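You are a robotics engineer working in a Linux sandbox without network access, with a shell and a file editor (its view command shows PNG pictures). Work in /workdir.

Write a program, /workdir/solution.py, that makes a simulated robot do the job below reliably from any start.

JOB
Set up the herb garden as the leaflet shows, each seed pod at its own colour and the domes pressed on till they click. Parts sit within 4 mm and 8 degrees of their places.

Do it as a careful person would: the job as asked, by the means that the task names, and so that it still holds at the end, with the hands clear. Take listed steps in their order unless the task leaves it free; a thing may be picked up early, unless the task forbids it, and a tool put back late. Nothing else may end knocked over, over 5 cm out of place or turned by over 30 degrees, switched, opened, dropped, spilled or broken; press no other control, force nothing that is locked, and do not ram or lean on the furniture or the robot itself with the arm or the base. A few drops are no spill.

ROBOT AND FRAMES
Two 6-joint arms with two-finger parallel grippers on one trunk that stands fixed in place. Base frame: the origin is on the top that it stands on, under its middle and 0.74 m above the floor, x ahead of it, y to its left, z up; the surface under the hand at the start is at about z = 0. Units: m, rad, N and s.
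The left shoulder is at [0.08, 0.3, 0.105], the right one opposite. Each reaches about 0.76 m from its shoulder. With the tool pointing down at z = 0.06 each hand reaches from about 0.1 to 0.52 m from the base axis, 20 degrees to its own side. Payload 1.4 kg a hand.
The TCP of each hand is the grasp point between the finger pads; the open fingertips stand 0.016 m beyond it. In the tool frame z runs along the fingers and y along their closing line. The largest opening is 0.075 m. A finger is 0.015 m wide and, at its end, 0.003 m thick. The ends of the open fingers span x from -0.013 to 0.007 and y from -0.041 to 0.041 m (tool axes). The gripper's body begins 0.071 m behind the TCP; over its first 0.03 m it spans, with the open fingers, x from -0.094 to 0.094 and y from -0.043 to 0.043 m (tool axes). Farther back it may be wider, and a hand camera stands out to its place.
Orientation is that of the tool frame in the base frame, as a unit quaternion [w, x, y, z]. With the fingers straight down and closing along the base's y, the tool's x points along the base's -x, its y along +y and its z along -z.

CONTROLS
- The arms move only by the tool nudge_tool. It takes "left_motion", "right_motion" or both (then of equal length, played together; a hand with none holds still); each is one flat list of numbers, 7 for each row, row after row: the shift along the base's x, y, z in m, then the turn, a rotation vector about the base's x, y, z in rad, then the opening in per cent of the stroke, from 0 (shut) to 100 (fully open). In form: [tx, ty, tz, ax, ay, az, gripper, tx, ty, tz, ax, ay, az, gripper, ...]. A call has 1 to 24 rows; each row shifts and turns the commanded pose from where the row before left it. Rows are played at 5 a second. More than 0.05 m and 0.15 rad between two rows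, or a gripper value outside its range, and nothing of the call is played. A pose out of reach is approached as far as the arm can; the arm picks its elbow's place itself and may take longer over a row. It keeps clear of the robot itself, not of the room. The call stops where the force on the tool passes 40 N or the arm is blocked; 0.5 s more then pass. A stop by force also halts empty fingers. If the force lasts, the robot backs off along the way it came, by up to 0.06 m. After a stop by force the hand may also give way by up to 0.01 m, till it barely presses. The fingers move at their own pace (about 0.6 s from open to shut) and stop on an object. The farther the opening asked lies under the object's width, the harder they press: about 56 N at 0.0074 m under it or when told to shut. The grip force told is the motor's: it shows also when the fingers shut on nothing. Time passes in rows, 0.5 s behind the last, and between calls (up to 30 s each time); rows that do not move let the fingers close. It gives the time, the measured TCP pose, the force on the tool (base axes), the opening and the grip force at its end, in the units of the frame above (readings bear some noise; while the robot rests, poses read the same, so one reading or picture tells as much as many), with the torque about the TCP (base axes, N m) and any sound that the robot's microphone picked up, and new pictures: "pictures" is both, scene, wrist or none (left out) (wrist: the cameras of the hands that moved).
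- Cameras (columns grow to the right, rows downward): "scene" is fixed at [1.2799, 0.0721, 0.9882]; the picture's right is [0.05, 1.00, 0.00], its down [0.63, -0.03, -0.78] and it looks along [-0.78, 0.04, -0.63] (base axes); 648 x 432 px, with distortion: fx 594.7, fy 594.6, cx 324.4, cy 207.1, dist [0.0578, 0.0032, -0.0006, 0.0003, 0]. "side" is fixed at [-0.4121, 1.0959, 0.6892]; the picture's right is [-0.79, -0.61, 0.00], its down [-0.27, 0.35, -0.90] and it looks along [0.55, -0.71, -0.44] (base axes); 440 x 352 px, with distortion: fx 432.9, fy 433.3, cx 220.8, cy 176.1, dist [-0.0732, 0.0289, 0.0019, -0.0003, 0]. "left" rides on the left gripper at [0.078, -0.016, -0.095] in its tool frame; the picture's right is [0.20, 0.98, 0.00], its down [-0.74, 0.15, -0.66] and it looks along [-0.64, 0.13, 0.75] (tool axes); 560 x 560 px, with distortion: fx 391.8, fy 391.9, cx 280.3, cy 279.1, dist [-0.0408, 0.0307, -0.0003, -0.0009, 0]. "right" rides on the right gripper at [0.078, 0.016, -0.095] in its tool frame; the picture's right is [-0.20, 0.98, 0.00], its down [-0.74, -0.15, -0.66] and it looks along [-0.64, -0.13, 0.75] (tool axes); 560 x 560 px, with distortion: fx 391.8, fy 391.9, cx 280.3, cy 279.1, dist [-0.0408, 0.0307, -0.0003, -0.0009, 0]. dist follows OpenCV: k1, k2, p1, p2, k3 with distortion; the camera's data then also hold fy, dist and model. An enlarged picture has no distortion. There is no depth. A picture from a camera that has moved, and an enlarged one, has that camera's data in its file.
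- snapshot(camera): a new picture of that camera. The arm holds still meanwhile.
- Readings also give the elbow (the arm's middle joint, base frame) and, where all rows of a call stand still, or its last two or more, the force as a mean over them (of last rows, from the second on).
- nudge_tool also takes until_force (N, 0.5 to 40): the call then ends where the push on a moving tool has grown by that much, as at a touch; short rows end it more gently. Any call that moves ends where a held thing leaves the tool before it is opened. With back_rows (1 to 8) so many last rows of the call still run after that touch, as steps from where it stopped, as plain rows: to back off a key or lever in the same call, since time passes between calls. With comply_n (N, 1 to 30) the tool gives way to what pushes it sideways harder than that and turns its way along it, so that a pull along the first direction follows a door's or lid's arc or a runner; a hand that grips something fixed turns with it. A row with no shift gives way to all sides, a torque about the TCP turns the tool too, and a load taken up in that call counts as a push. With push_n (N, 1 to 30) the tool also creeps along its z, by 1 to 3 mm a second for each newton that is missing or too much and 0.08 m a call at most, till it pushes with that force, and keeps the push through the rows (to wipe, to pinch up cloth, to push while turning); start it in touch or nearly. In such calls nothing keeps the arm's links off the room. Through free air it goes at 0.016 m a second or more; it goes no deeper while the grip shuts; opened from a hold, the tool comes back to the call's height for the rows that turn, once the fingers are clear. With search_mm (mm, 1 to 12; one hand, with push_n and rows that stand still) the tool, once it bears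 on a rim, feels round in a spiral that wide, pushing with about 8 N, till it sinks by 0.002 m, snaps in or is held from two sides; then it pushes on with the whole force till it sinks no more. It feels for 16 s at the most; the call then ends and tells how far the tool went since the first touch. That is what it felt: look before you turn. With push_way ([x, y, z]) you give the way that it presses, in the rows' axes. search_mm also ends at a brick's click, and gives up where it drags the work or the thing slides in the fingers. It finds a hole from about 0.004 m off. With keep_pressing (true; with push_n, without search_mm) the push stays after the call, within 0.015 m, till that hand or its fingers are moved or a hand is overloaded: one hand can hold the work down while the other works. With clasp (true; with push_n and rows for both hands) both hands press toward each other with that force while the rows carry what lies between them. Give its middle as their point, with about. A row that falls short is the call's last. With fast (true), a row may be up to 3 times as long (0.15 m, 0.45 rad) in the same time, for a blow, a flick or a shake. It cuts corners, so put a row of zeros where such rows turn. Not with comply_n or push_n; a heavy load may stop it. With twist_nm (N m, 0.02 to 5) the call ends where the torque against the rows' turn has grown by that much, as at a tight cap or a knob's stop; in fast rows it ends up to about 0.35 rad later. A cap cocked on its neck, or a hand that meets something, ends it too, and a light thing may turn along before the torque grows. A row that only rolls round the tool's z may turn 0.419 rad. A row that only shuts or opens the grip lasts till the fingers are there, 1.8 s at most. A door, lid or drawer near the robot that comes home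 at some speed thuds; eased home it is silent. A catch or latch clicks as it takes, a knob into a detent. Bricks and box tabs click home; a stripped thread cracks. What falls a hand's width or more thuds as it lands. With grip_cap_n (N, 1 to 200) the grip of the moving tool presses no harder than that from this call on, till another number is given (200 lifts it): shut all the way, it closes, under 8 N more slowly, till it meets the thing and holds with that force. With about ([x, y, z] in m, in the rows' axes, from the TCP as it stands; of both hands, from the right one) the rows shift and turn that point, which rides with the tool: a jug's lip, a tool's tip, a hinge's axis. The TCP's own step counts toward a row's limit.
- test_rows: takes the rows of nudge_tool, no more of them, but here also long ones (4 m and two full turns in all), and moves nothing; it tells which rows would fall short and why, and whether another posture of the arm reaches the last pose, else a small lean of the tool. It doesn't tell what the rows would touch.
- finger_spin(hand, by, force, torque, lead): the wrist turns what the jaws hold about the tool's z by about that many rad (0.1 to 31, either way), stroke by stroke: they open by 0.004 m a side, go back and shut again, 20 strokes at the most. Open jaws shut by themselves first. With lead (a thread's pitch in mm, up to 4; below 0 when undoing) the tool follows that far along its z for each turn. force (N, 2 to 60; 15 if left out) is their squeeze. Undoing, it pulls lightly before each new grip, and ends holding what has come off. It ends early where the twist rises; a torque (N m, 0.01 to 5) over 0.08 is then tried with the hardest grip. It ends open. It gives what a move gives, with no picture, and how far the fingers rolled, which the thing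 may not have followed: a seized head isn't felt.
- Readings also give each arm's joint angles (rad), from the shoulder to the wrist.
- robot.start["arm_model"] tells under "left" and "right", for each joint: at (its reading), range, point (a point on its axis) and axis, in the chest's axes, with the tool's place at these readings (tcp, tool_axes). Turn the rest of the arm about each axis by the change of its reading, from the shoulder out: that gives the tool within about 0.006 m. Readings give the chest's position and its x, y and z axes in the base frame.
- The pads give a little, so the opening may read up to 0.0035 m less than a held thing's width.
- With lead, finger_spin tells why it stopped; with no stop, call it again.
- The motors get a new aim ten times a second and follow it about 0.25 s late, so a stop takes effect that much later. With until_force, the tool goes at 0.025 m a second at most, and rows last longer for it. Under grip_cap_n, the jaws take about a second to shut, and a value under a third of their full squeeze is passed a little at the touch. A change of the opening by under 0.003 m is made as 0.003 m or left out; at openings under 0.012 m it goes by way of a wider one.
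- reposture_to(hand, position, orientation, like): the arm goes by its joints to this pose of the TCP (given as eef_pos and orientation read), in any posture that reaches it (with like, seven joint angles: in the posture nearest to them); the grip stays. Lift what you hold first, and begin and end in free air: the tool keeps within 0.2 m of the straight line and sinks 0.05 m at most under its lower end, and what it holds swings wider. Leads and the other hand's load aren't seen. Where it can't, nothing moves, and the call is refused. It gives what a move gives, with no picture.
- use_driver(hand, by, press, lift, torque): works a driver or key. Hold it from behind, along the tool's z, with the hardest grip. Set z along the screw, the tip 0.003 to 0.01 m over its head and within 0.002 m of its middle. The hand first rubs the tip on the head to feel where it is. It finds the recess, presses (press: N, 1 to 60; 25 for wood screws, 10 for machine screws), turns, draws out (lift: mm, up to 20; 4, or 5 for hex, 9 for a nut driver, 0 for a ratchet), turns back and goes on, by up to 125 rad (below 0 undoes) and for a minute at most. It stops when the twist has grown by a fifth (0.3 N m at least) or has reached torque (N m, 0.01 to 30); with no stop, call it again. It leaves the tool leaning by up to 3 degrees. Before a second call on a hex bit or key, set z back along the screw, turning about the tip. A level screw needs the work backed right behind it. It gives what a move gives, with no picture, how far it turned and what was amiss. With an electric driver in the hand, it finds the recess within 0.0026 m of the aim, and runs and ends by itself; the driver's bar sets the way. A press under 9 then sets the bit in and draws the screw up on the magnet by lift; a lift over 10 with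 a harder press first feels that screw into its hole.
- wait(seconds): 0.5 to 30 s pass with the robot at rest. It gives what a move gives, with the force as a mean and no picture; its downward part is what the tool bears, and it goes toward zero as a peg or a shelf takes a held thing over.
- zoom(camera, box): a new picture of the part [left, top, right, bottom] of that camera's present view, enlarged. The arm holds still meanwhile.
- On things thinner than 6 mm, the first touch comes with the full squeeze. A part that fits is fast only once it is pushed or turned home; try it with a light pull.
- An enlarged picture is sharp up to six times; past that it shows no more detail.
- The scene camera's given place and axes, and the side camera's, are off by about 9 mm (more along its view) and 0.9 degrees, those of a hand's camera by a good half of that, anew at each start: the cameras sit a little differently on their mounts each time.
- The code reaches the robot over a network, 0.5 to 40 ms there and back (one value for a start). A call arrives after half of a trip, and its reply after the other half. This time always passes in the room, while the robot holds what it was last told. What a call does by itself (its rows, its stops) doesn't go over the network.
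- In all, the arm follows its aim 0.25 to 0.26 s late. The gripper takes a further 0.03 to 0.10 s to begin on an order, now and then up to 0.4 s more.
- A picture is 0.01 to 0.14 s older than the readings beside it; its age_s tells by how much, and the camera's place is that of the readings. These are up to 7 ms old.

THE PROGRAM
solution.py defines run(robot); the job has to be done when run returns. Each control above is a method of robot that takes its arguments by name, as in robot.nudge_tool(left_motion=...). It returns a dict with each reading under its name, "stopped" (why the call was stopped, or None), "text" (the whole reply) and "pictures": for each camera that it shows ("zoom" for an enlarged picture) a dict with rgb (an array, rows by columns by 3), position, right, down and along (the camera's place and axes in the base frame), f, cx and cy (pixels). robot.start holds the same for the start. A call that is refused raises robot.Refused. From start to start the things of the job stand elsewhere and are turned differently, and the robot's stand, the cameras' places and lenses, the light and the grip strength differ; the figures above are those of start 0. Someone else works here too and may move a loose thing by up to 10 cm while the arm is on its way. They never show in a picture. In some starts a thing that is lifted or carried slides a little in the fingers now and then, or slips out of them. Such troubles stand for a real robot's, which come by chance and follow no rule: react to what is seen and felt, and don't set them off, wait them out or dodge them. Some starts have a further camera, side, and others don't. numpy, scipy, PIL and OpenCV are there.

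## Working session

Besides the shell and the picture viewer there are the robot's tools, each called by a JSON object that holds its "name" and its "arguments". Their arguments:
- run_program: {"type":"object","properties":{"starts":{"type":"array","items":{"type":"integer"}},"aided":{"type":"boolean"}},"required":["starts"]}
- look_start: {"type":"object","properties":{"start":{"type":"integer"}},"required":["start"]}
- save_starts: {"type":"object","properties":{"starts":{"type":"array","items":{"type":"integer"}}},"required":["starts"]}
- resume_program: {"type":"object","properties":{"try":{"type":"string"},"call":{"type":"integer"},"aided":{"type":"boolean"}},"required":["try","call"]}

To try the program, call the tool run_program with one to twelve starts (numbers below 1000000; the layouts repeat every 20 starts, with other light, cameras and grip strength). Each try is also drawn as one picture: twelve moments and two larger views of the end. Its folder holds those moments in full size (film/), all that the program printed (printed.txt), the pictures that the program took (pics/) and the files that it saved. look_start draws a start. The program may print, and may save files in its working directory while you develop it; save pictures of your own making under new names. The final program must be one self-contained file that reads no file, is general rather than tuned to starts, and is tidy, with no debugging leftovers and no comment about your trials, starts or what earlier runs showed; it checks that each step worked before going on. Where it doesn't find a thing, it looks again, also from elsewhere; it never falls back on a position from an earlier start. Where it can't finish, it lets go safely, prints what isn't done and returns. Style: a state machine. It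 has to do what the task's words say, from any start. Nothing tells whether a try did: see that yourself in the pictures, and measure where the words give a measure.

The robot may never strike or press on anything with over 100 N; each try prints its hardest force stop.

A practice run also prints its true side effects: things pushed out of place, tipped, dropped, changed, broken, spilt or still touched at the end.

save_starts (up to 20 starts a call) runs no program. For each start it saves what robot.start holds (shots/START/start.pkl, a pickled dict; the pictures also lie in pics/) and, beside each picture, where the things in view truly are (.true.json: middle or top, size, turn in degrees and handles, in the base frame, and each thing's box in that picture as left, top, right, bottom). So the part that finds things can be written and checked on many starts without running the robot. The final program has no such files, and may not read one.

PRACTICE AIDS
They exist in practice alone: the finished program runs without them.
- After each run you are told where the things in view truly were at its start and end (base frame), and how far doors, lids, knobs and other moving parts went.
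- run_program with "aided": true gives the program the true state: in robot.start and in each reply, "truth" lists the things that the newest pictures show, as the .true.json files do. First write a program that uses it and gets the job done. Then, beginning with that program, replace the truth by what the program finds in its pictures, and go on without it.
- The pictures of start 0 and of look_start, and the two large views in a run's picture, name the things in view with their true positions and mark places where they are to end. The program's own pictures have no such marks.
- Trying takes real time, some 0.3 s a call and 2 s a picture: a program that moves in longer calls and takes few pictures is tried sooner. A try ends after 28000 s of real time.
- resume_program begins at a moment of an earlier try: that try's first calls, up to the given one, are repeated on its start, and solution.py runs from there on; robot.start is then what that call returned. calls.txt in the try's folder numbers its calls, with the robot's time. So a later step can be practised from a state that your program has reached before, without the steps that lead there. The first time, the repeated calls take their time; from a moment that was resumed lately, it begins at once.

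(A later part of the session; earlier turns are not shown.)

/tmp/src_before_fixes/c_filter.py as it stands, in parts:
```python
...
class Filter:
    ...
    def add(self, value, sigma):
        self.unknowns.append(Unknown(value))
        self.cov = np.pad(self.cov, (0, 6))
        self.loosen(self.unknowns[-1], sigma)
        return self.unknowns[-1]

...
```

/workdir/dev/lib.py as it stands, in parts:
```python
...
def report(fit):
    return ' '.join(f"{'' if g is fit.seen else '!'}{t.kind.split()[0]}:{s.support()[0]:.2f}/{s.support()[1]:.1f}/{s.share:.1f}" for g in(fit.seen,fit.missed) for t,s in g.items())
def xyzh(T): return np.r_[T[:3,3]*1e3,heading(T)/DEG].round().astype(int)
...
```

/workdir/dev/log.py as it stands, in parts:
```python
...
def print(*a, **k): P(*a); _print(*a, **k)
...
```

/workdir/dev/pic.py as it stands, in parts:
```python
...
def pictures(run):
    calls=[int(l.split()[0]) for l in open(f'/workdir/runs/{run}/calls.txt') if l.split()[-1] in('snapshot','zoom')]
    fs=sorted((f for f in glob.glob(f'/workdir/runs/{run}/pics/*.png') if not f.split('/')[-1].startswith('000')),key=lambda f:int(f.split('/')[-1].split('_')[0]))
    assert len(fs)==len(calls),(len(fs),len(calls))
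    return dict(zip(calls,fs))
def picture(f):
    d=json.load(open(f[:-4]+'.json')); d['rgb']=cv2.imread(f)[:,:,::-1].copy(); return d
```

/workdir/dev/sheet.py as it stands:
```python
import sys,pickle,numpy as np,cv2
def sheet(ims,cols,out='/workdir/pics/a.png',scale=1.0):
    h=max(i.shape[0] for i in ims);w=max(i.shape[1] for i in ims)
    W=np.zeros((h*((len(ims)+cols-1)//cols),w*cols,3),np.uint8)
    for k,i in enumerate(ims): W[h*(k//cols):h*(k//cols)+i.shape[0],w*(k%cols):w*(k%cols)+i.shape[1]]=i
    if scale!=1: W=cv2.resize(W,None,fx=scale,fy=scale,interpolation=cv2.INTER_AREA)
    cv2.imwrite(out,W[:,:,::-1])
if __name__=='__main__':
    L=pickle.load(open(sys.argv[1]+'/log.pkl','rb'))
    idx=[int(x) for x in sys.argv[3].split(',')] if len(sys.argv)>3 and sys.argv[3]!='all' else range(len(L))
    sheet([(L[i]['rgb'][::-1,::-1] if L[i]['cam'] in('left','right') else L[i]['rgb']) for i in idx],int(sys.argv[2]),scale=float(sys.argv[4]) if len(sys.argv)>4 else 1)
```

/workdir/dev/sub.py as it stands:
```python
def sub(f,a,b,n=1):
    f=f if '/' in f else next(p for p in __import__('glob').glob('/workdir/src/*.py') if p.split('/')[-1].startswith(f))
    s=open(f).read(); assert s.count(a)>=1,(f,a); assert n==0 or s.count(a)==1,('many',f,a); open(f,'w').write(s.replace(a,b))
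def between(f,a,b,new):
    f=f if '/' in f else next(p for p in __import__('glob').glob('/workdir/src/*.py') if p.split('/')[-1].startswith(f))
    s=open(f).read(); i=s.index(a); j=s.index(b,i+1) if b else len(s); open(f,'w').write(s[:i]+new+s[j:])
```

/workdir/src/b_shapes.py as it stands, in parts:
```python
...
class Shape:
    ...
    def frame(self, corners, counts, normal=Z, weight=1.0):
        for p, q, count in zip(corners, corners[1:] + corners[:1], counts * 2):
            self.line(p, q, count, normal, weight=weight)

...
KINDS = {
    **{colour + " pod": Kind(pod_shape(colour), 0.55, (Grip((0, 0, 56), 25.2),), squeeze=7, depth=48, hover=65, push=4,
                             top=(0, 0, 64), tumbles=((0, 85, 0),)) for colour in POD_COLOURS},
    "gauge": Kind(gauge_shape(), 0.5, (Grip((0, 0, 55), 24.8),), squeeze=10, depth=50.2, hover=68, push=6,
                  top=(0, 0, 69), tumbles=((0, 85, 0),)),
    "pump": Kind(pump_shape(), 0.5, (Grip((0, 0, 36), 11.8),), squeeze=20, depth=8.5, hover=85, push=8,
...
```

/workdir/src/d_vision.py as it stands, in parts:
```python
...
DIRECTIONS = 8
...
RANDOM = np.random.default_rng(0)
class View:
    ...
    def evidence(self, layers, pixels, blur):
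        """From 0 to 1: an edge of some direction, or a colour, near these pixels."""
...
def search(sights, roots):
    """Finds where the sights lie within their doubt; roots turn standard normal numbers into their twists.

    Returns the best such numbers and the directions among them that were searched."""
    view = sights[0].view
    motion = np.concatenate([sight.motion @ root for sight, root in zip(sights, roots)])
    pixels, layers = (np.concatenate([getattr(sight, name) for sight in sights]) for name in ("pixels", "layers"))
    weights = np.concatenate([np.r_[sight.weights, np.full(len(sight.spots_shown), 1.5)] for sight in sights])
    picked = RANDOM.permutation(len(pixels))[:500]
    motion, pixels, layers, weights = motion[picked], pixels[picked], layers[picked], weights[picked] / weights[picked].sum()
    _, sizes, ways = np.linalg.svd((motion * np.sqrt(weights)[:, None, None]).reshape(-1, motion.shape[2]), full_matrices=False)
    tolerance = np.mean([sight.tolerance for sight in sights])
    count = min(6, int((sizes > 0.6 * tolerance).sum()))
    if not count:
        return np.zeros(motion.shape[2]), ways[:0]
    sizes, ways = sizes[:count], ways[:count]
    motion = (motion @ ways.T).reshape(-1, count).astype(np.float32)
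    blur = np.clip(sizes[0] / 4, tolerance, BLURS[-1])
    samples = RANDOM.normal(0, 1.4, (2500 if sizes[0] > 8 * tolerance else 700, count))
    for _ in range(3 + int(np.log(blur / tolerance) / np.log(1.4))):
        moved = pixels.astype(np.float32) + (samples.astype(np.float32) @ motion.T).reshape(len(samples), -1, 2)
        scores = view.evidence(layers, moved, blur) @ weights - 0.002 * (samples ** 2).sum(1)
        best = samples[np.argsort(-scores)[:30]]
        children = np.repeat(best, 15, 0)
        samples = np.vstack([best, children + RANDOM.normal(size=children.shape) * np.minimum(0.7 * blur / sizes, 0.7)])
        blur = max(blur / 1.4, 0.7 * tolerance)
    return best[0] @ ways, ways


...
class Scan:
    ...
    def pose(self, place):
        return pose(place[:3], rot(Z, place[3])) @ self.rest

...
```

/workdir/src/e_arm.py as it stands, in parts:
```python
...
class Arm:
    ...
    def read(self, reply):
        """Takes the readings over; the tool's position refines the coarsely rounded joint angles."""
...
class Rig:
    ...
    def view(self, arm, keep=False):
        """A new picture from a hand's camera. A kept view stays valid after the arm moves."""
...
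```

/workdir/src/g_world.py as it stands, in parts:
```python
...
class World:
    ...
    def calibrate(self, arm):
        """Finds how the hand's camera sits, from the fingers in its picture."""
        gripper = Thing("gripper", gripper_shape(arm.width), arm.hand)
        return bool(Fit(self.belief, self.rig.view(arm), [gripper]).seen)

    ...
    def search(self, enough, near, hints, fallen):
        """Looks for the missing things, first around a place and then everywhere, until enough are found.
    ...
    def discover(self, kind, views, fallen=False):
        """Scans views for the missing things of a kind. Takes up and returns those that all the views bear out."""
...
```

```bash
cd /workdir && ls runs | tail -8; ls dev; for s in 9 15 16; do echo == $s; awk '/REACH.*lamp/{f=1} f' runs/025_start$s/log.txt | cut -c1-200 | head -70; done
```

```text
024_start2
024_start4
024_start5
024_start6
025_start0
025_start15
025_start16
025_start9
Ws.pkl
col.py
cover.py
creep.py
ctl1.py
ctl2.py
e1.py
e2.py
e3.py
e4.py
e5.py
err.py
fing.pkl
fing.py
fit0.py
fit1.py
fit2.py
fit3.py
hook.py
k0.py
k1.py
kin.py
lampfit.py
lib.py
log.py
mod0.py
mot0.py
mot1.py
ortho.py
par.json
pic.py
r1.py
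sheet.py
show.py
sub.py
t.py
t2.py
views.pkl
vis0.py
x1.py
x2.py
x3.py
x4.py
== 9
REACH n=759 t=1285 lamp
@763 lamp:71/6 hand [ 4.4 0.1 42.7 0. 0.9 0.1] seat [ -5.9 -22.5 -0.1 0.4 0. -30. ]
settle [1.6 1.2]
@766 lamp:77/6 hand [ 0.2 0.8 41.4 -0.2 0.3 -0.2] seat [ -5.9 -22.5 -0.1 0.4 0. -30. ]
@768 lamp:56/6 hand [ 0.9 -0.7 -0.2 -0. 0.2 -0. ] seat [ -6. -22.5 -0.1 0.4 -0. -30. ]
GRASP n=768 t=1302 lamp
#770 grip_c=40 F [0 0 1] w 27.6 g 36 z 37.5
@771 lamp:84/4 hand [ 0.9 0.5 -1.5 -0.1 -0.3 -0.4] seat [ -5.8 -23.1 1.3 0.5 0.4 -29.6]
@773 lamp:84/4 hand [ 0.9 0.6 -1.5 -0.2 -0.2 -0.4] seat [ -5.5 -24.1 20.4 -0. -0.1 -29.6]
CARRY n=773 t=1306 lamp
ALIGN n=776 t=1314 lamp
@777 lamp:88/4 hand [ 0.9 0.4 -1.2 -0.4 0. -0.1] seat [-2.6 -2.6 20.6 -0.5 -0.3 -0.3]
settle [1.6]
@779 lamp:88/4 hand [ 0.9 0.4 -1.2 -0.5 0.1 -0.1] seat [ 1. 0.9 20.5 -0.1 -0.1 0.1]
@781 lamp:85/4 hand [ 0.9 0.4 -1.1 -0.5 0.1 -0.2] seat [-0.2 -2.3 4.2 -0.2 -0.1 -0.1]
settle [0.8 0.6 0.7 0.6]
@786 lamp:87/4 hand [ 0.9 0.4 -1.1 -0.5 0.1 -0.1] seat [-0.5 0.4 6.8 0.3 0.2 -0. ]
INSERT n=786 t=1325 lamp
#787 until_=12 F [-2 -4 1] w 27.6 g 37 z 38.1
#788 push_n=10 F [ 4 3 10] w 27.6 g 37 z 37.1
RELEASE n=788 t=1329 lamp
CHECK n=791 t=1333 lamp
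@792 lamp:86/6 hand [ 1.5 0. 42.2 0.2 1.3 0.1] seat [ 0.2 -2.3 0.2 0.2 -1.6 -0.3]
CHOOSE n=792 t=1333
plan left cost 5.1 tilt 26 az -58>6 (-45, 0, 3.5) from [340. 487. 16.]
REACH n=792 t=1333 lamp
@797 lamp:96/4 hand [-2.2 2.3 38.8 0.1 0.4 -0.3]
settle [2.2 1.2]
@800 lamp:97/5 hand [-0.8 1.3 41.1 0.1 -0. 0.1]
@802 lamp:71/6 hand [ 0.6 1. -0.8 -0.4 0. 0. ]
GRASP n=802 t=1353 lamp
#804 grip_c=40 F [0 2 0] w 27.7 g 37 z 38.4
@805 lamp:70/4 hand [-1.5 -1. -1.9 -1.4 1.9 -0.6]
@807 lamp:69/4 hand [-1. -1.3 -2.5 -1.6 2.2 -0.8]
CARRY n=807 t=1358 lamp
ALIGN n=810 t=1368 lamp
@811 tank:72/1 lamp:70/4 hand [-1.2 -0.9 -2.2 -1.4 2.1 -0.6] seat [-1.3 2.2 38. -0.6 -0.3 -0.3]
settle [0.7]
@813 tank:79/1 lamp:71/4 hand [-1.4 -0.8 -2. -1.3 2. -0.5] seat [ 1.2 1. 35.3 0.3 0. -0.3]
@815 tank:79/1 lamp:71/4 hand [-1.6 -0.7 -1.7 -1.3 2. -0.5] seat [ 5.4 1.4 20.7 -0.3 -0. -0.3]
settle [0.6]
@817 tank:81/1 lamp:71/4 hand [-1.7 -0.6 -1.6 -1.3 1.9 -0.5] seat [ 1.9 -0.4 21.2 0.3 -0.1 0.3]
settle [0.2]
@819 tank:65/1 lamp:70/4 hand [-1.8 -0.6 -1.4 -1.3 1.9 -0.5] seat [ 2.1 -0. 19.9 0.1 -0.5 -0. ]
settle [0.8 0.7 0.6]
@823 tank:76/1 lamp:69/4 hand [-1.9 -0.6 -1.3 -1.3 1.8 -0.5] seat [ 2.6 1. 21.1 0. -0.1 -0. ]
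INSERT n=823 t=1381 lamp
#824 until_=12 F [ 2 -1 6] w 27.7 g 37 z 226.9
@825 tank:55/1 lamp:72/4 hand [-2. -0.6 -1.2 -1.3 1.7 -0.5] seat [ 3.3 0.2 14.8 -1.1 -2.7 0. ]
#827 until_=12 F [ 0 -1 5] w 27.7 g 37 z 227.3
@828 tank:85/1 lamp:71/4 hand [-2. -0.6 -1.1 -1.3 1.7 -0.6] seat [ 3.4 -0.7 14.4 -1.1 -2.4 -0.9]
#830 until_=12 F [ 1 -2 6] w 27.7 g 37 z 227.1
@831 tank:73/1 lamp:67/4 hand [-2.2 -0.2 -0.8 -1.1 1.6 -0.4] seat [ 4.4 -0.8 13.9 -1.7 -2.4 -1.4]
CARRY n=833 t=1399 lamp
ALIGN n=834 t=1400 lamp
@835 tank:53/1 lamp:68/4 hand [-2.6 0.2 -0.3 -0.8 1.4 -0.2] seat [-1.7 -0.5 33.9 -0.3 0.5 -0.5]
@837 tank:68/1 lamp:66/4 hand [-2.9 0.1 0.1 -0.9 1.2 -0.3] seat [ 1.2 0.3 25.3 -0.1 -0.8 -0.3]
settle [0.3]
@839 tank:78/1 lamp:67/4 hand [-3.2 0.1 0.4 -1. 1.1 -0.3] seat [ 6.8 -6.4 20.8 0. -0.1 -0.3]
settle [0.5]
@841 tank:78/1 lamp:70/4 hand [-3.4 0.2 0.7 -1. 1. -0.3] seat [ 6.9 -5.1 20.9 0.1 -0.2 -0.3]
settle [1. 0.2]
@844 tank:71/1 lamp:69/4 hand [-3.5 0.2 0.9 -1. 1. -0.3] seat [10. 3.1 19.2 -0.1 0.4 -0.4]
INSERT n=844 t=1410 lamp
#845 until_=12 F [ 2 1 -1] w 27.7 g 37 z 215.4
@846 lamp:69/4 hand [-3.6 0.4 1.1 -1. 0.9 -0.3] seat [-1.2 -1.3 1.3 -0. -0.2 -0.4]
#847 push_n=10 F [ 5 -2 3] w 27.7 g 37 z 165.4
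@848 !tank:1/3 hand [-24.8 -0.3 -42.5 -1. 0.9 -0.3] seat [-1.9 -1. -0. -0.2 -0.3 -0.3]
RECOVER n=848 t=1415 lamp !! Unseen ['tank']
FIND n=849 t=1417 lamp
== 15
REACH n=898 t=1460 lamp
@904 lamp:68/6 hand [-0.4 1.1 43.2 -0.2 0.7 -0.2] seat [ -5.6 -22.4 -0.1 0.4 0. -30. ]
settle [1.9]
@906 lamp:59/6 hand [-2.4 -0.2 38.5 0.1 -0.2 -0. ] seat [ -5.7 -22.4 -0.1 0.4 0. -30. ]
@908 lamp:73/5 hand [ 0. -0.3 -1. -0. -0.2 0.1] seat [ -5.9 -22.3 -0.1 0.4 0. -30. ]
GRASP n=908 t=1478 lamp
#910 grip_c=40 F [3 2 0] w 27.5 g 32 z 34.6
@911 lamp:85/4 hand [ 0.3 -0.2 -2.3 -0.4 -0.3 0.2] seat [ -5.1 -22.4 1.1 0.3 0.2 -30.2]
@913 lamp:86/4 hand [ 0.2 0.3 -2.1 -0.3 -0.1 -0.3] seat [ -5.3 -24.2 22.6 0.2 -0.2 -29.6]
CARRY n=913 t=1482 lamp
#914 !! stopped in row 5 (left hand): the held thing left the tool; the commanded pose is now the measured one F [2 2 0] w 0.0 g 0 z 124.9
RECOVER n=915 t=1486 lamp !! Slipped []
FIND n=916 t=1488 lamp
@918
adopt lamp scan [330. 466. 14. -0. -0. -90.]
@920 lamp:82/7 hand [-54.1 11.4 230.1 -17. 12. 8.5] seat [ -0.9 -21. -1. -0. -1.3 -29. ]
CHOOSE n=920 t=1493
plan left STAGE cost 3.5 tilt 1 az 91>121 (-45, 0, 3.5) from [330. 465. 15.]
REACH n=920 t=1493 lamp
@923 lamp:76/6 hand [ 2. 0.7 39.6 0.3 0.4 0.1] seat [ -6.9 -23.5 0.5 -0.5 0. -29.9]
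@925 lamp:72/5 hand [-0. -0.4 0.1 0.2 0. -0.1] seat [ -6.8 -23.5 1. -0.4 -0.1 -29.9]
GRASP n=925 t=1500 lamp
#927 grip_c=40 F [0 0 1] w 27.5 g 32 z 34.3
@928 lamp:88/4 hand [ 0.3 0.5 -1.7 0. -1.1 -0.4] seat [ -6.5 -23.9 2.1 -0.3 1. -29.8]
@931 lamp:90/4 hand [ 0.3 0.5 -1.9 0.1 -1.1 -0.4] seat [ -7.1 -23.4 24.8 -0.1 1.1 -29.6]
CARRY n=931 t=1505 lamp
ALIGN n=934 t=1512 lamp
@935 lamp:88/4 hand [ 0.3 0.5 -1.8 0.1 -1.1 -0.4] seat [-0.9 -0.4 20.9 0. -0. -0.1]
@937 lamp:89/4 hand [ 0.3 0.5 -1.8 0.1 -1.1 -0.4] seat [0.7 0.5 5.5 0. 0. 0. ]
INSERT n=937 t=1514 lamp
#938 until_=12 F [2 1 2] w 27.5 g 32 z 35.3
#939 push_n=10 F [ 3 2 11] w 27.5 g 32 z 34.4
RELEASE n=939 t=1517 lamp
CHECK n=942 t=1521 lamp
@943 lamp:78/6 hand [-0.7 0.2 40.4 0.6 -0.5 -0.4] seat [-0.7 -1.8 3.1 0.1 -0.8 -0.3]
CHOOSE n=943 t=1521
plan left cost 4.9 tilt 26 az -60>0 (-45, 0, 3.5) from [350. 471. 18.]
REACH n=943 t=1521 lamp
@948 lamp:67/7 hand [-4.2 -0.5 35.2 -0.5 0.9 0.2]
settle [2. 1.]
@951 lamp:88/5 hand [-2.1 1.1 39.7 -0.1 0.1 0.2]
@953 lamp:66/6 hand [-0.7 0.6 -1.4 -0.7 0.3 0.2]
GRASP n=953 t=1541 lamp
#955 grip_c=40 F [-1 -2 0] w 27.5 g 32 z 34.9
@956 lamp:84/3c28 hand [-2.9 -0.4 -2. -1.2 2.2 -0.3]
@958 lamp:83/3 hand [-3.1 -0.3 -1.7 -1.4 2.2 -0.3]
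CARRY n=958 t=1545 lamp
ALIGN n=961 t=1555 lamp
@962 tank:59/2 lamp:90/3 hand [-3.4 0.1 -1.4 -1.2 2.1 -0.2] seat [-2. 1.6 38.8 -0. -0.2 -0.4]
settle [1.3]
@964 tank:75/1 lamp:88/3 hand [-3.6 0.1 -1.1 -1.2 2.1 -0.2] seat [-0.9 0.5 35.1 0.2 -0.1 0.2]
@966 tank:74/1 lamp:88/3 hand [-3.8 0.1 -0.9 -1.3 2. -0.2] seat [ 0.4 -0.8 20.7 -0.2 -0.1 -0.3]
INSERT n=966 t=1558 lamp
#967 until_=12 F [0 0 1] w 27.5 g 32 z 222.2
@968 lamp:88/3 !tank:13/1 hand [-3.9 0.2 -0.8 -1.2 1.8 -0.2] seat [ 2.3 -0.2 8.7 -0.7 -1.6 0.1]
#969 push_n=10 F [-1 -1 10] w 27.5 g 33 z 204.8
@970 tank:89/1 lamp:86/3 hand [-3.9 -0.3 -0.9 -1.7 2.3 -0.5] seat [11.9 -0.3 -6.4 -1.4 -3. -0.1]
RELEASE n=970 t=1563 lamp
CHECK n=973 t=1568 lamp
@974 lamp:72/5 hand [ 1.9 -0.1 42.6 -1.5 0.7 -0.3] seat [19.6 -2.6 -8.1 0.3 0.2 -0.6]
@976 lamp:56/5 hand [-18. 5. 136.4 -9.8 20.9 -84.8] seat [14. -3.1 -6.5 0.9 -0.3 0.1]
CHOOSE n=976 t=1574
plan left cost 4.6 tilt 28 az 1>1 (-45, 0, 3.5) from [372. 159. 186.]
REACH n=976 t=1574 lamp
@978 lamp:85/4 hand [ 4.7 2.2 34.4 -0. -1.1 -0.1] seat [14.6 -3.1 -5.6 1. -0.4 0.4]
settle [1.8 1. ]
@981 lamp:87/5 hand [-0.2 0.2 41. -0.2 0.3 -0.3] seat [14.7 -3.2 -5.3 1.1 -0.3 0.4]
@983 lamp:61/6 hand [-0.7 -0.2 -3.3 0.5 -0.5 -0. ] seat [14.7 -3.2 -5.3 1.1 -0.4 0.4]
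settle [0.3]
@985 lamp:61/6 hand [-0. -0.1 -0.2 -0.1 -0.1 0.1] seat [14.7 -3.2 -5.3 1.1 -0.4 0.4]
== 16
REACH n=861 t=1465 lamp
@865 lamp:57/6 hand [ 1.2 -1.1 37.8 0.6 0.8 -0.1] seat [ -5.9 -22.3 -0.1 0.5 0.1 -30. ]
@867 lamp:84/5 hand [-0.9 1.3 -1.3 -0.3 -0.5 0.2] seat [ -6.1 -22.4 -0.2 0.5 0.1 -30. ]
GRASP n=867 t=1478 lamp
#869 grip_c=40 F [0 0 0] w 27.5 g 39 z 35.6
@870 lamp:85/4 hand [-1.2 -0.3 -1.1 -0.6 -0.3 0.1] seat [ -6. -21.4 0.5 0.1 0. -30. ]
@872 lamp:87/4 hand [-1.2 -0.1 -1.1 -0.4 -0.3 -0.2] seat [ -5.2 -23.7 21.6 -0.2 -0.3 -29.7]
CARRY n=872 t=1483 lamp
ALIGN n=875 t=1490 lamp
@876 lamp:88/4 hand [-1.2 -0. -1.1 -0.3 -0.2 -0.4] seat [-3. -2.3 20.2 -0.5 -0.4 0.2]
settle [0.9]
@878 lamp:88/4 hand [-1.2 -0. -1.1 -0.3 -0.2 -0.4] seat [-1.2 -0.4 23.4 0.3 0.4 -0.1]
@880 lamp:88/4 hand [-1.2 0. -1.1 -0.3 -0.2 -0.4] seat [ 1.6 -0.5 5.6 -0.3 0.1 -0.1]
settle [0.9 1.5 2.8 2.4]
@885 lamp:88/4 hand [-1.2 0. -1.1 -0.3 -0.2 -0.4] seat [-0.5 -2.3 4.4 0. 0.1 0. ]
settle [1.7 2.1 0.7 1.4]
@890 lamp:88/4 hand [-1.2 0. -1.1 -0.3 -0.2 -0.4] seat [ 0.2 -1.4 4.1 -0.3 -0.1 0.2]
settle [0.5]
@892 lamp:88/4 hand [-1.2 0. -1.1 -0.3 -0.2 -0.4] seat [-0.5 0.3 4.7 0.1 -0. -0.1]
INSERT n=892 t=1512 lamp
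#893 until_=12 F [0 0 0] w 27.5 g 39 z 36.4
#894 push_n=10 F [ 3 4 11] w 27.5 g 38 z 34.4
RELEASE n=894 t=1516 lamp
CHECK n=897 t=1520 lamp
@898 lamp:81/6 hand [-2.4 -0.8 41.6 -0.2 1.7 -0.5] seat [ 0.6 -0.2 -0.2 -0.3 -1.9 -0.2]
CHOOSE n=898 t=1520
plan left cost 4.5 tilt 26 az -59>-5 (-45, 0, 3.5) from [360. 470. 16.]
REACH n=898 t=1520 lamp
@903 lamp:88/5 hand [-1.4 -0.2 39.8 0.1 0.3 -0.4]
@905 lamp:68/6 hand [-0.7 1.2 -2.3 -0.5 0.6 0.1]
GRASP n=905 t=1536 lamp
#907 grip_c=40 F [0 2 0] w 27.8 g 39 z 34.1
@908 lamp:80/4 hand [-2.6 -1.1 -2.9 -1.6 2.4 -0.8]
@910 lamp:80/4 hand [-2.7 -1.3 -2.9 -1.9 2.5 -1. ]
CARRY n=910 t=1540 lamp
ALIGN n=913 t=1550 lamp
@914 tank:54/2 lamp:74/4 hand [-2.8 -1.2 -2.8 -2.1 2.5 -1.1] seat [-2.6 1.1 39.3 0.2 -0.5 -0. ]
settle [1.3]
@916 tank:53/2 lamp:76/3 hand [-2.8 -1.2 -2.8 -2.1 2.5 -1.1] seat [-0.9 1. 35.1 0.3 0. 0.2]
@918 tank:76/2 lamp:78/4 hand [-2.8 -1.3 -2.8 -2.1 2.5 -1.1] seat [-0. 0.6 20.1 -0. -0.1 -0. ]
INSERT n=918 t=1553 lamp
#919 until_=12 F [ 2 -1 2] w 27.8 g 39 z 218.0
@920 tank:78/1 lamp:78/4 hand [-2.9 -1.2 -2.7 -1.9 2.4 -0.9] seat [ 2.4 -0.7 5.9 -0.6 -1.1 0.2]
#921 push_n=10 F [-1 -1 10] w 27.8 g 39 z 210.8
@922 tank:78/1 lamp:80/3 hand [-2.9 -1.2 -2.7 -1.8 2.6 -0.9] seat [ 1.2 0.9 1.2 -2. -3.4 1.1]
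RELEASE n=922 t=1558 lamp
CHECK n=926 t=1564 lamp
@927 lamp:67/7 hand [-0.1 0.1 34.6 -2.1 0.7 -1.7] seat [ 0.5 0.1 -1.8 -0.9 -2.2 1.2]
CHOOSE n=927 t=1564
FINISH n=927 t=1564 lamp
The herb garden is set up.
labels [[151, 0, 0, 0], [0, 241, 0, 14], [5, 0, 282, 0], [0, 1, 0, 215]]
real 2215
```

```bash
cd /workdir && cat dev/lib.py dev/pic.py dev/t.py dev/show.py dev/sub.py; head -c 2500 runs/025_start0/log.txt; ls runs/025_start0 | head -30
```

```text
import sys,glob,pickle,json,time
sys.path.insert(0,'/workdir/dev')
from sheet import sheet
for _f in sorted(glob.glob('/workdir/src/*.py')): exec(compile(open(_f).read(),_f,'exec'))
exec(open('/workdir/dev/hook.py').read())
def drawfit(fit,scale=1,flip=None):
    im=cv2.resize(fit.view.rgb,None,fx=scale,fy=scale,interpolation=cv2.INTER_CUBIC)
    for group,c in((fit.seen,(0,255,0)),(fit.missed,(255,0,0))):
        for s in group.values():
            for u,n in zip((s.pixels+.5)*scale-.5,s.normals):
                t=n[::-1]*[1,-1]*1.5; cv2.line(im,tuple(((u-t)*16).round().astype(int)),tuple(((u+t)*16).round().astype(int)),c,1,cv2.LINE_AA,4)
    return im[::-1,::-1] if (im.shape[0]==im.shape[1] if flip is None else flip) else im
def report(fit):
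    return ' '.join(f"{'' if g is fit.seen else '!'}{t.kind.split()[0]}:{s.support()[0]:.2f}/{s.support()[1]:.1f}/{s.share:.1f}" for g in(fit.seen,fit.missed) for t,s in g.items())
def xyzh(T): return np.r_[T[:3,3]*1e3,heading(T)/DEG].round().astype(int)
class Fake:
    def __init__(s,start): s.start=pickle.load(open(f'/workdir/shots/{start}/start.pkl','rb'))
import glob,json,re,cv2,numpy as np
def pictures(run):
    calls=[int(l.split()[0]) for l in open(f'/workdir/runs/{run}/calls.txt') if l.split()[-1] in('snapshot','zoom')]
    fs=sorted((f for f in glob.glob(f'/workdir/runs/{run}/pics/*.png') if not f.split('/')[-1].startswith('000')),key=lambda f:int(f.split('/')[-1].split('_')[0]))
    assert len(fs)==len(calls),(len(fs),len(calls))
    return dict(zip(calls,fs))
def picture(f):
    d=json.load(open(f[:-4]+'.json')); d['rgb']=cv2.imread(f)[:,:,::-1].copy(); return d
exec(open('/workdir/dev/lib.py').read())
import fit0
P=lambda *a: pose(np.array(a)*MM)
def built(st,upto):
    job=Job(Fake(st)); w=job.world; cols=iter(['purple','pink','green','yellow'])
    for a in w.rig.arms: a.chain.joints=parking(a)
    for n,T in fit0.world(st):
        if n=='tray': continue
        if n=='pod': n=next(cols)+' pod'
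        t=next(t for t in w.everything if t.kind==n and not t.found); t.found=True; t.frame.link.value=T
    for s in job.steps:
        job.step=s
        if s.label is not None: s.kind=POD_COLOURS[s.label]+' pod'
        if s.kind==upto: return job
        p=job.loose_parts()[0]; s.part=p
        if s.kind=='dome': job.spots.append(p.frame.pose()[:3,3])
        if s.base: p.frame.put(s.base.part.frame,s.local(),np.zeros(6))
def show(job):
    a,b=job.part.frame.pose()@job.plan.tool,job.plan.goal@job.plan.tool
    return f"{job.arm.name[0]}{'' if job.base else ' STAGE'} c{job.plan.cost:.1f} t{np.arccos(-a[2,2])/DEG:.0f} az {np.arctan2(-a[1,0],-a[0,0])/DEG:.0f}>{np.arctan2(-b[1,0],-b[0,0])/DEG:.0f} h{job.plan.grip.point[2]}"
if __name__=='__main__':
  for st in range(20):
    out=[]
    for k in ('post','lamp'):
        job=built(st,k); t0=time.time(); r=job.choose(); out.append(show(job) if r is State.REACH else 'NONE')
        if r is State.REACH and not job.base:
            job.part.frame.link.value=job.goal; job.choose(); out.append('then '+show(job))
        out.append('%.0fs |'%(time.time()-t0))
    print(st,xyzh(job.world.tank.frame.pose()),*out)
import sys,cv2,glob
sys.path.insert(0,'/workdir/dev')
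from sheet import sheet
run=sys.argv[1]; ims=[]
for n in sys.argv[2].split(','):
    im=cv2.imread(f'/workdir/runs/{run}/o{int(n):04d}.jpg')[:,:,::-1].copy(); cv2.putText(im,n,(5,20),0,.6,(255,255,0),2); ims.append(im)
sheet(ims,int(sys.argv[3]) if len(sys.argv)>3 else 3,scale=float(sys.argv[4]) if len(sys.argv)>4 else 1)
def sub(f,a,b,n=1):
    f=f if '/' in f else next(p for p in __import__('glob').glob('/workdir/src/*.py') if p.split('/')[-1].startswith(f))
    s=open(f).read(); assert s.count(a)>=1,(f,a); assert n==0 or s.count(a)==1,('many',f,a); open(f,'w').write(s.replace(a,b))
def between(f,a,b,new):
    f=f if '/' in f else next(p for p in __import__('glob').glob('/workdir/src/*.py') if p.split('/')[-1].startswith(f))
    s=open(f).read(); i=s.index(a); j=s.index(b,i+1) if b else len(s); open(f,'w').write(s[:i]+new+s[j:])
SURVEY n=0 t=0 tank
green pod [ 302 -141 4 1] | purple pod [302 -79 5 2] | yellow pod [ 302 -203 4 -2] | gauge [ 458 -125 2 0] | pump [459 -34 13 0] | pot [ 379 -141 3 0] | pot [379 -79 3 0] | pot [ 379 -204 3 0] | pot [379 -17 3 0] | tank [298 116 0 -2] | deck [304 364 17 89] | lamp [307 449 16 -91] | dome [227 -78 18 0] | dome [ 227 -140 18 0] | dome [ 227 -202 17 0] | post [ 459 -204 4 1]
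CHOOSE n=30 t=58
CHOOSE n=30 t=58
plan left cost 3.0 tilt 20 az 0>-2 (0, 0, 36) from [459. -34. 13.]
REACH n=30 t=58 pump
@35 !pump:16/10c8 hand [ 0.3 -0.4 37.8 0. -0.1 0.5]
RECOVER n=35 t=103 pump !! Unseen ['pump']
FIND n=37 t=107 pump
@42 green:85/7 purple:83/9c1 gauge:80/7 pot:69/7 pot:74/7 pot:64/7 pot:69/6
adopt pump hint [459. -34. 14. -0. 1. 0.]
CHOOSE n=42 t=122
plan left cost 3.0 tilt 19 az 0>-2 (0, 0, 36) from [459. -34. 14.]
REACH n=42 t=122 pump
@46 !pump:14/10c7 hand [ 1.1 -1. 39.8 0. -0.1 0.3]
RECOVER n=46 t=136 pump !! Unseen ['pump']
FIND n=48 t=139 pump
@53 green:88/6 purple:83/9c0 gauge:81/7 pot:68/7 pot:75/7 pot:64/7 pot:69/6
adopt pump hint [459. -34. 14. -0. 1. 0.]
CHOOSE n=53 t=154
plan right cost 4.0 tilt 34 az 30>28 (0, 0, 36) from [459. -34. 14.]
REACH n=53 t=154 pump
@55 pump:81/10 hand [-3.5 -2.3 36.2 1.1 -0.5 -0.7]
settle [1.2]
@57 pump:79/10 hand [ 0.7 3.2 40.9 -0.6 0.1 0. ]
@59 pump:77/9 hand [-0.8 -1.3 -2.3 0.1 -0.2 0. ]
GRASP n=59 t=164 pump
#61 grip_c=20 F [-2 0 0] w 11.2 g 22 z 63.5
@62 pump:78/7 hand [-0.3 -0.1 -2.7 0. -0.5 -0.2]
@64 pump:84/9 hand [ 0. 0.2 -2.8 0.4 -0.9 -0. ]
CARRY n=64 t=169 pump
ALIGN n=67 t=177 pump
@68 pump:80/9 !tank:28/3 hand [-0. 0.3 -2.9 0.6 -0.9 -0. ] seat [ 0.6 -2.5 81.9 -0.3 0.5 -0.4]
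RECOVER n=68 t=177 pump !! Unseen ['tank']
FIND n=69 t=179 pump
@74 purple:87/8 pot:73/5 pot:71/7 deck:84/6 !gauge:8/8c0 !pot:8/7c0
adopt tank hint [299. 116. 0. 0. 0. -1.]
adopt gauge scan [ 446. -176. 10. 0. 0. -0.]
@77 gauge:80/7 hand [-0. 0.3 -2.9 0.6 -0.9 -0. ]
CARRY n=77 t=202 pump
ALIGN n=82 t=222 pump
@83 pump:85/8 !tank:27/3 hand [-0.2 0.2 -2.7 0.5 -0.7 0.2] seat [-2.1 -1.8 80.2 -0.5 1. 0. ]
RECOVER n=83 t=222 pump !! Unseen ['tank']
FIND n=84 t=225 pump
@92 green:80/7c0 purple:71/8 pot:64/5 pot:51/4 pot:54/6 dome:82/5 !yellow:62/6c1
adopt tank hint [300. 116. 0. 0. 0. -2.]
adopt pink pod scan [ 301. -130. 9. 0. 0. -0.]
@94 pink:79/8 hand [-0.2 0.2 -2.7 0.5 -0.7 0.2]
CARRY n=94 t=252 pump
ALIGN n=99 t=274 pump
@100 pump:86/8 !tank:26/3 hand [-0.2 0.2 -2.7 0.5 -0.6 0.3] seat [-2.4 -3.1 80.8 -0.7 0.7 -0.1]
RECOVER n=1a0042_pump.jpg
a0053_pump.jpg
a0074_gaug.jpg
a0074_tank.jpg
a0092_pink.jpg
a0092_tank.jpg
a0107_tank.jpg
a0119_tank.jpg
calls.txt
film
film.png
j0030_CHOOSE.pkl
j0042_CHOOSE.pkl
j0053_CHOOSE.pkl
log.txt
mot.txt
o0035.jpg
o0042.jpg
o0046.jpg
o0053.jpg
o0055.jpg
o0057.jpg
o0059.jpg
o0062.jpg
o0064.jpg
o0068.jpg
o0074.jpg
o0077.jpg
o0083.jpg
o0092.jpg
```

```bash
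cd /workdir && cat > dev/sv.py <<'EOF'
exec(open('/workdir/dev/lib.py').read())
from pic import pictures, picture
import re
class Replay:
    def __init__(s, run):
        st=int(run.split('start')[1]); s.start=pickle.load(open(f'/workdir/shots/{st%20}/start.pkl','rb')); s.Refused=KeyError
    def snapshot(s, camera): return {'pictures':{camera:s.pic}}
def survey_views(run):
    log=open(f'/workdir/runs/{run}/log.txt').read(); end=int(re.search(r'CHOOSE n=(\d+)',log).group(1))
    mot=[json.loads(l) for l in open(f'/workdir/runs/{run}/mot.txt')]
    r=Replay(run); w=World(r); views=[]; cal=set()
    for a in w.rig.arms: a.chain.joints=np.array(next(m for m in mot if m['arm']==a.name)['q0'])
    for n,f in pictures(run).items():
        if n>end: break
        for a in w.rig.arms:
            ms=[m for m in mot if m['arm']==a.name and m['n']<n]
            if ms: a.chain.joints=np.array(ms[-1]['q'])
        a=next(a for a in w.rig.arms if a.name in f.split('/')[-1]); r.pic=picture(f)
        if a not in cal: cal.add(a); w.calibrate(a)
        else: views.append(w.rig.view(a,keep=True)); views[-1].name=a.name[0]+str(n)
    return w,views
def listing(w): return ' | '.join(f"{t.kind} {xyzh(t.frame.pose())}" for t in w.things)
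if __name__=='__main__':
    for run in sys.argv[1:]:
        w,views=survey_views(run); t0=time.time()
        _fit=World.fit
        def fit(self,view,things=None):
            f=_fit(self,view,things)
            if report(f) and os.environ.get('V'): print('   ',view.name,report(f))
            return f
        World.fit=fit
        for kind in KINDS:
            new=w.discover(kind,views)
            if os.environ.get('V'): print(kind,[xyzh(t.frame.pose()) for t in new])
        World.fit=_fit
        print(run,'%.0fs'%(time.time()-t0),len(w.things),listing(w))
        for v in views: print('  ',v.name,report(w.fit(v)))
EOF
ls shots | head -30 | tr '\n' ' '; V=1 python dev/sv.py 025_start0 2>&1 | cut -c1-260 | head -120
```

```text
0 1 10 11 12 13 14 15 16 17 18 19 2 3 4 5 6 7 8 9     r26 green:0.84/1.0/0.8
    l16 green:0.80/0.0/0.8
    l18 green:0.86/0.0/0.8
    r22 green:0.87/1.0/0.8
    r28 green:0.85/1.0/0.8
green pod [array([ 299, -137,    5,    5])]
    r28 purple:0.87/0.9/0.8
    l14 !purple:0.34/0.0/0.5
    l16 !purple:0.16/0.0/0.8
    l18 !purple:0.17/0.0/0.8
    r26 purple:0.85/1.0/0.8
    r26 purple:0.85/1.0/0.8
    l14 !purple:0.32/0.0/0.5
    l16 !purple:0.16/0.0/0.8
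    l18 !purple:0.16/0.0/0.8
    r28 purple:0.87/0.9/0.8
    r28 purple:0.86/0.9/0.8
    l14 !purple:0.31/0.0/0.4
    l16 !purple:0.15/0.0/0.8
    l18 !purple:0.17/0.0/0.8
    r26 purple:0.85/1.0/0.8
purple pod [array([293, -16,   8,  -1])]
    r22 yellow:0.84/1.0/0.8
    l16 yellow:0.79/1.0/0.3
    l18 yellow:0.85/0.0/0.8
    r26 yellow:0.74/1.0/0.8
yellow pod [array([ 311, -206,    5,   -3])]
    r26 pink:0.88/1.0/0.8
    l16 pink:0.87/0.0/0.8
    l18 pink:0.90/0.0/0.8
    r28 pink:0.85/1.0/0.8
pink pod [array([306, -82,   5,   0])]
    r28 gauge:0.82/0.8/0.8
    l16 !gauge:0.16/0.0/0.8
    r22 gauge:0.83/1.0/0.8
    r26 gauge:0.48/0.2/0.8
gauge [array([ 462, -128,    5,    0])]
    l18 pump:0.87/1.0/0.2
    l16 pump:0.87/0.9/0.9
    r22 !pump:0.23/0.0/0.7
    r26 !pump:0.20/0.2/0.9
    r28 !pump:0.18/0.0/0.9
    l16 pump:0.84/0.9/0.8
    l18 pump:0.86/1.0/0.2
    r22 !pump:0.12/0.0/0.6
    r26 !pump:0.18/0.2/0.9
    r28 !pump:0.17/0.0/0.9
    r28 pump:0.84/0.7/1.0
    l14 !pump:0.21/1.0/0.3
    l16 !pump:0.14/0.0/0.7
    l18 !pump:0.07/0.2/0.3
    r22 pump:0.74/0.6/0.2
    r26 pump:0.84/0.7/1.0
pump [array([463, -37,  15,   0])]
    r26 pot:0.66/0.9/0.7
    l16 pot:0.69/0.9/0.7
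    l18 !pot:0.28/0.9/0.6
    r22 pot:0.71/0.8/0.7
    r28 pot:0.69/0.9/0.7
    l18 pot:0.65/0.8/0.7
    l16 pot:0.53/1.0/0.2
    r22 !pot:0.14/0.0/0.7
    r26 !pot:0.11/0.0/0.7
    l16 pot:0.72/1.0/0.7
    l18 pot:0.70/1.0/0.3
    r22 pot:0.69/0.9/0.3
    r26 pot:0.70/0.7/0.7
    r28 pot:0.72/0.8/0.7
    r26 pot:0.66/0.9/0.7
    l16 pot:0.69/0.9/0.7
    l18 pot:0.63/0.9/0.7
    r22 pot:0.71/0.8/0.7
    r28 pot:0.67/1.0/0.3
    l18 pot:0.65/0.8/0.7
    l16 pot:0.54/1.0/0.2
    r22 !pot:0.15/0.0/0.7
    r26 !pot:0.11/0.0/0.7
    r28 pot:0.70/0.7/0.7
    l14 !pot:0.15/0.0/0.7
    l16 !pot:0.10/0.1/0.7
    l18 !pot:0.08/0.3/0.4
    r26 pot:0.72/0.6/0.7
pot [array([ 383, -146,    6,    0]), array([384, -84,   5,   0]), array([ 383, -208,    6,    0]), array([383, -21,   6,   0])]
    l14 tank:0.60/0.9/0.8
    l10 tank:0.78/0.7/0.5
    l16 tank:0.84/1.0/0.4
    r26 !tank:0.12/0.7/0.1
    r28 !tank:0.27/0.4/0.4
    r30 tank:0.42/0.3/0.6
tank [array([299, 116,   0,  -2])]
    l10 deck:0.76/1.0/0.9
    l8 deck:0.70/0.9/0.8
    l14 deck:0.61/0.5/0.8
    r30 !deck:0.14/0.3/0.7
deck [array([305, 364,  17,  89])]
    l8 lamp:0.79/1.0/0.6
    l10 lamp:0.78/0.9/0.5
    l14 !lamp:0.19/0.2/0.2
    r30 lamp:0.41/0.5/0.3
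lamp [array([307, 450,  16, -91])]
    l18 dome:0.93/1.0/1.0
    r26 dome:0.96/1.0/1.0
    r26 dome:0.94/1.0/1.0
    l18 dome:0.92/1.0/1.0
    l18 dome:0.91/1.0/1.0
    r26 dome:0.77/1.0/1.0
    l18 dome:0.61/1.0/0.2
    l18 dome:0.59/1.0/0.5
    r26 dome:0.45/1.0/0.4
    l16 dome:0.46/1.0/0.2
    l16 dome:0.47/1.0/0.5
    r28 dome:0.26/1.0/0.2
    r22 dome:0.46/1.0/0.4
    r26 dome:0.37/1.0/0.3
    r22 dome:0.43/1.0/0.4
dome [array([228, -79,  18,   0]), array([ 228, -141,   17,    0]), array([ 228, -203,   17,    0])]
    r22 post:0.85/1.0/0.4
    l16 !post:0.07/1.0/0.8
    r28 post:0.78/1.0/0.3
post [array([ 459, -205,    4,   -1])]
```

```bash
cd /workdir && cp -r src /tmp/src_025 && cat > /tmp/ed.py <<'EOF'
exec(open('/workdir/dev/sub.py').read())
between('d','    motion = np.concatenate([sight.motion @ root','    _, sizes, ways = np.linalg.svd','''    motion = np.concatenate([sight.motion @ root for sight, root in zip(sights, roots)])
    pixels, layers = (np.concatenate([getattr(sight, name) for sight in sights]) for name in ("pixels", "layers"))
    weights = np.concatenate([np.r_[sight.weights, np.ones(len(sight.spots_shown))] for sight in sights])
    picked = RANDOM.permutation(len(pixels))[:500]
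    motion, pixels, layers, weights = motion[picked], pixels[picked], layers[picked], weights[picked] / weights[picked].sum()
    edges, colours = weights * (layers < DIRECTIONS), (layers >= DIRECTIONS) / ((layers >= DIRECTIONS).sum() + 2)
''')
sub('d','''        scores = view.evidence(layers, moved, blur) @ weights - 0.002 * (samples ** 2).sum(1)
''','''        evidence = view.evidence(layers, moved, blur)
        scores = (evidence @ edges) * (1 + evidence @ colours) - 0.003 * (samples ** 2).sum(1)
''')
EOF
python /tmp/ed.py; V=1 python dev/sv.py 025_start0 2>&1 | cut -c1-400 | (head -40; tail -12)
```

```text
    r26 green:0.84/1.0/0.8
    l16 green:0.82/1.0/0.3
    l18 green:0.86/0.9/0.8
    r22 green:0.90/1.0/0.8
    r28 green:0.87/1.0/0.8
green pod [array([ 311, -167,    6,    1])]
    r26 purple:0.85/1.0/0.8
    l16 purple:0.89/1.0/0.8
    l18 purple:0.88/1.0/0.8
    r28 purple:0.85/0.9/0.8
purple pod [array([305, -38,   7,   1])]
    r22 yellow:0.84/1.0/0.8
    l18 yellow:0.80/1.0/0.8
    r26 yellow:0.76/1.0/0.8
yellow pod [array([ 309, -225,    7,    0])]
    r26 pink:0.88/1.0/0.8
    l16 pink:0.88/1.0/0.8
    l18 pink:0.87/1.0/0.8
    r28 pink:0.87/1.0/0.8
pink pod [array([ 307, -101,    8,    0])]
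    r28 gauge:0.85/0.9/0.6
    l18 !gauge:0.12/0.0/0.6
    r22 gauge:0.84/1.0/0.8
gauge [array([ 463, -145,    6,    0])]
    l16 pump:0.87/0.9/1.0
    l18 pump:0.84/0.9/1.0
    r22 pump:0.74/0.6/0.3
    r26 pump:0.84/0.7/1.0
    r28 pump:0.84/0.7/1.0
pump [array([464, -54,  16,   1])]
    r26 pot:0.67/0.9/0.7
    l16 pot:0.71/0.9/0.7
    l18 pot:0.35/1.0/0.2
    r22 pot:0.71/0.9/0.7
    r28 pot:0.70/0.9/0.7
    l16 pot:0.72/1.0/0.7
    l18 pot:0.72/1.0/0.7
    r26 pot:0.71/0.6/0.7
    r28 pot:0.70/0.7/0.7
    l16 pot:0.70/0.9/0.7
6/0.8 deck:0.71/0.4/0.7 lamp:0.51/0.8/0.4
```

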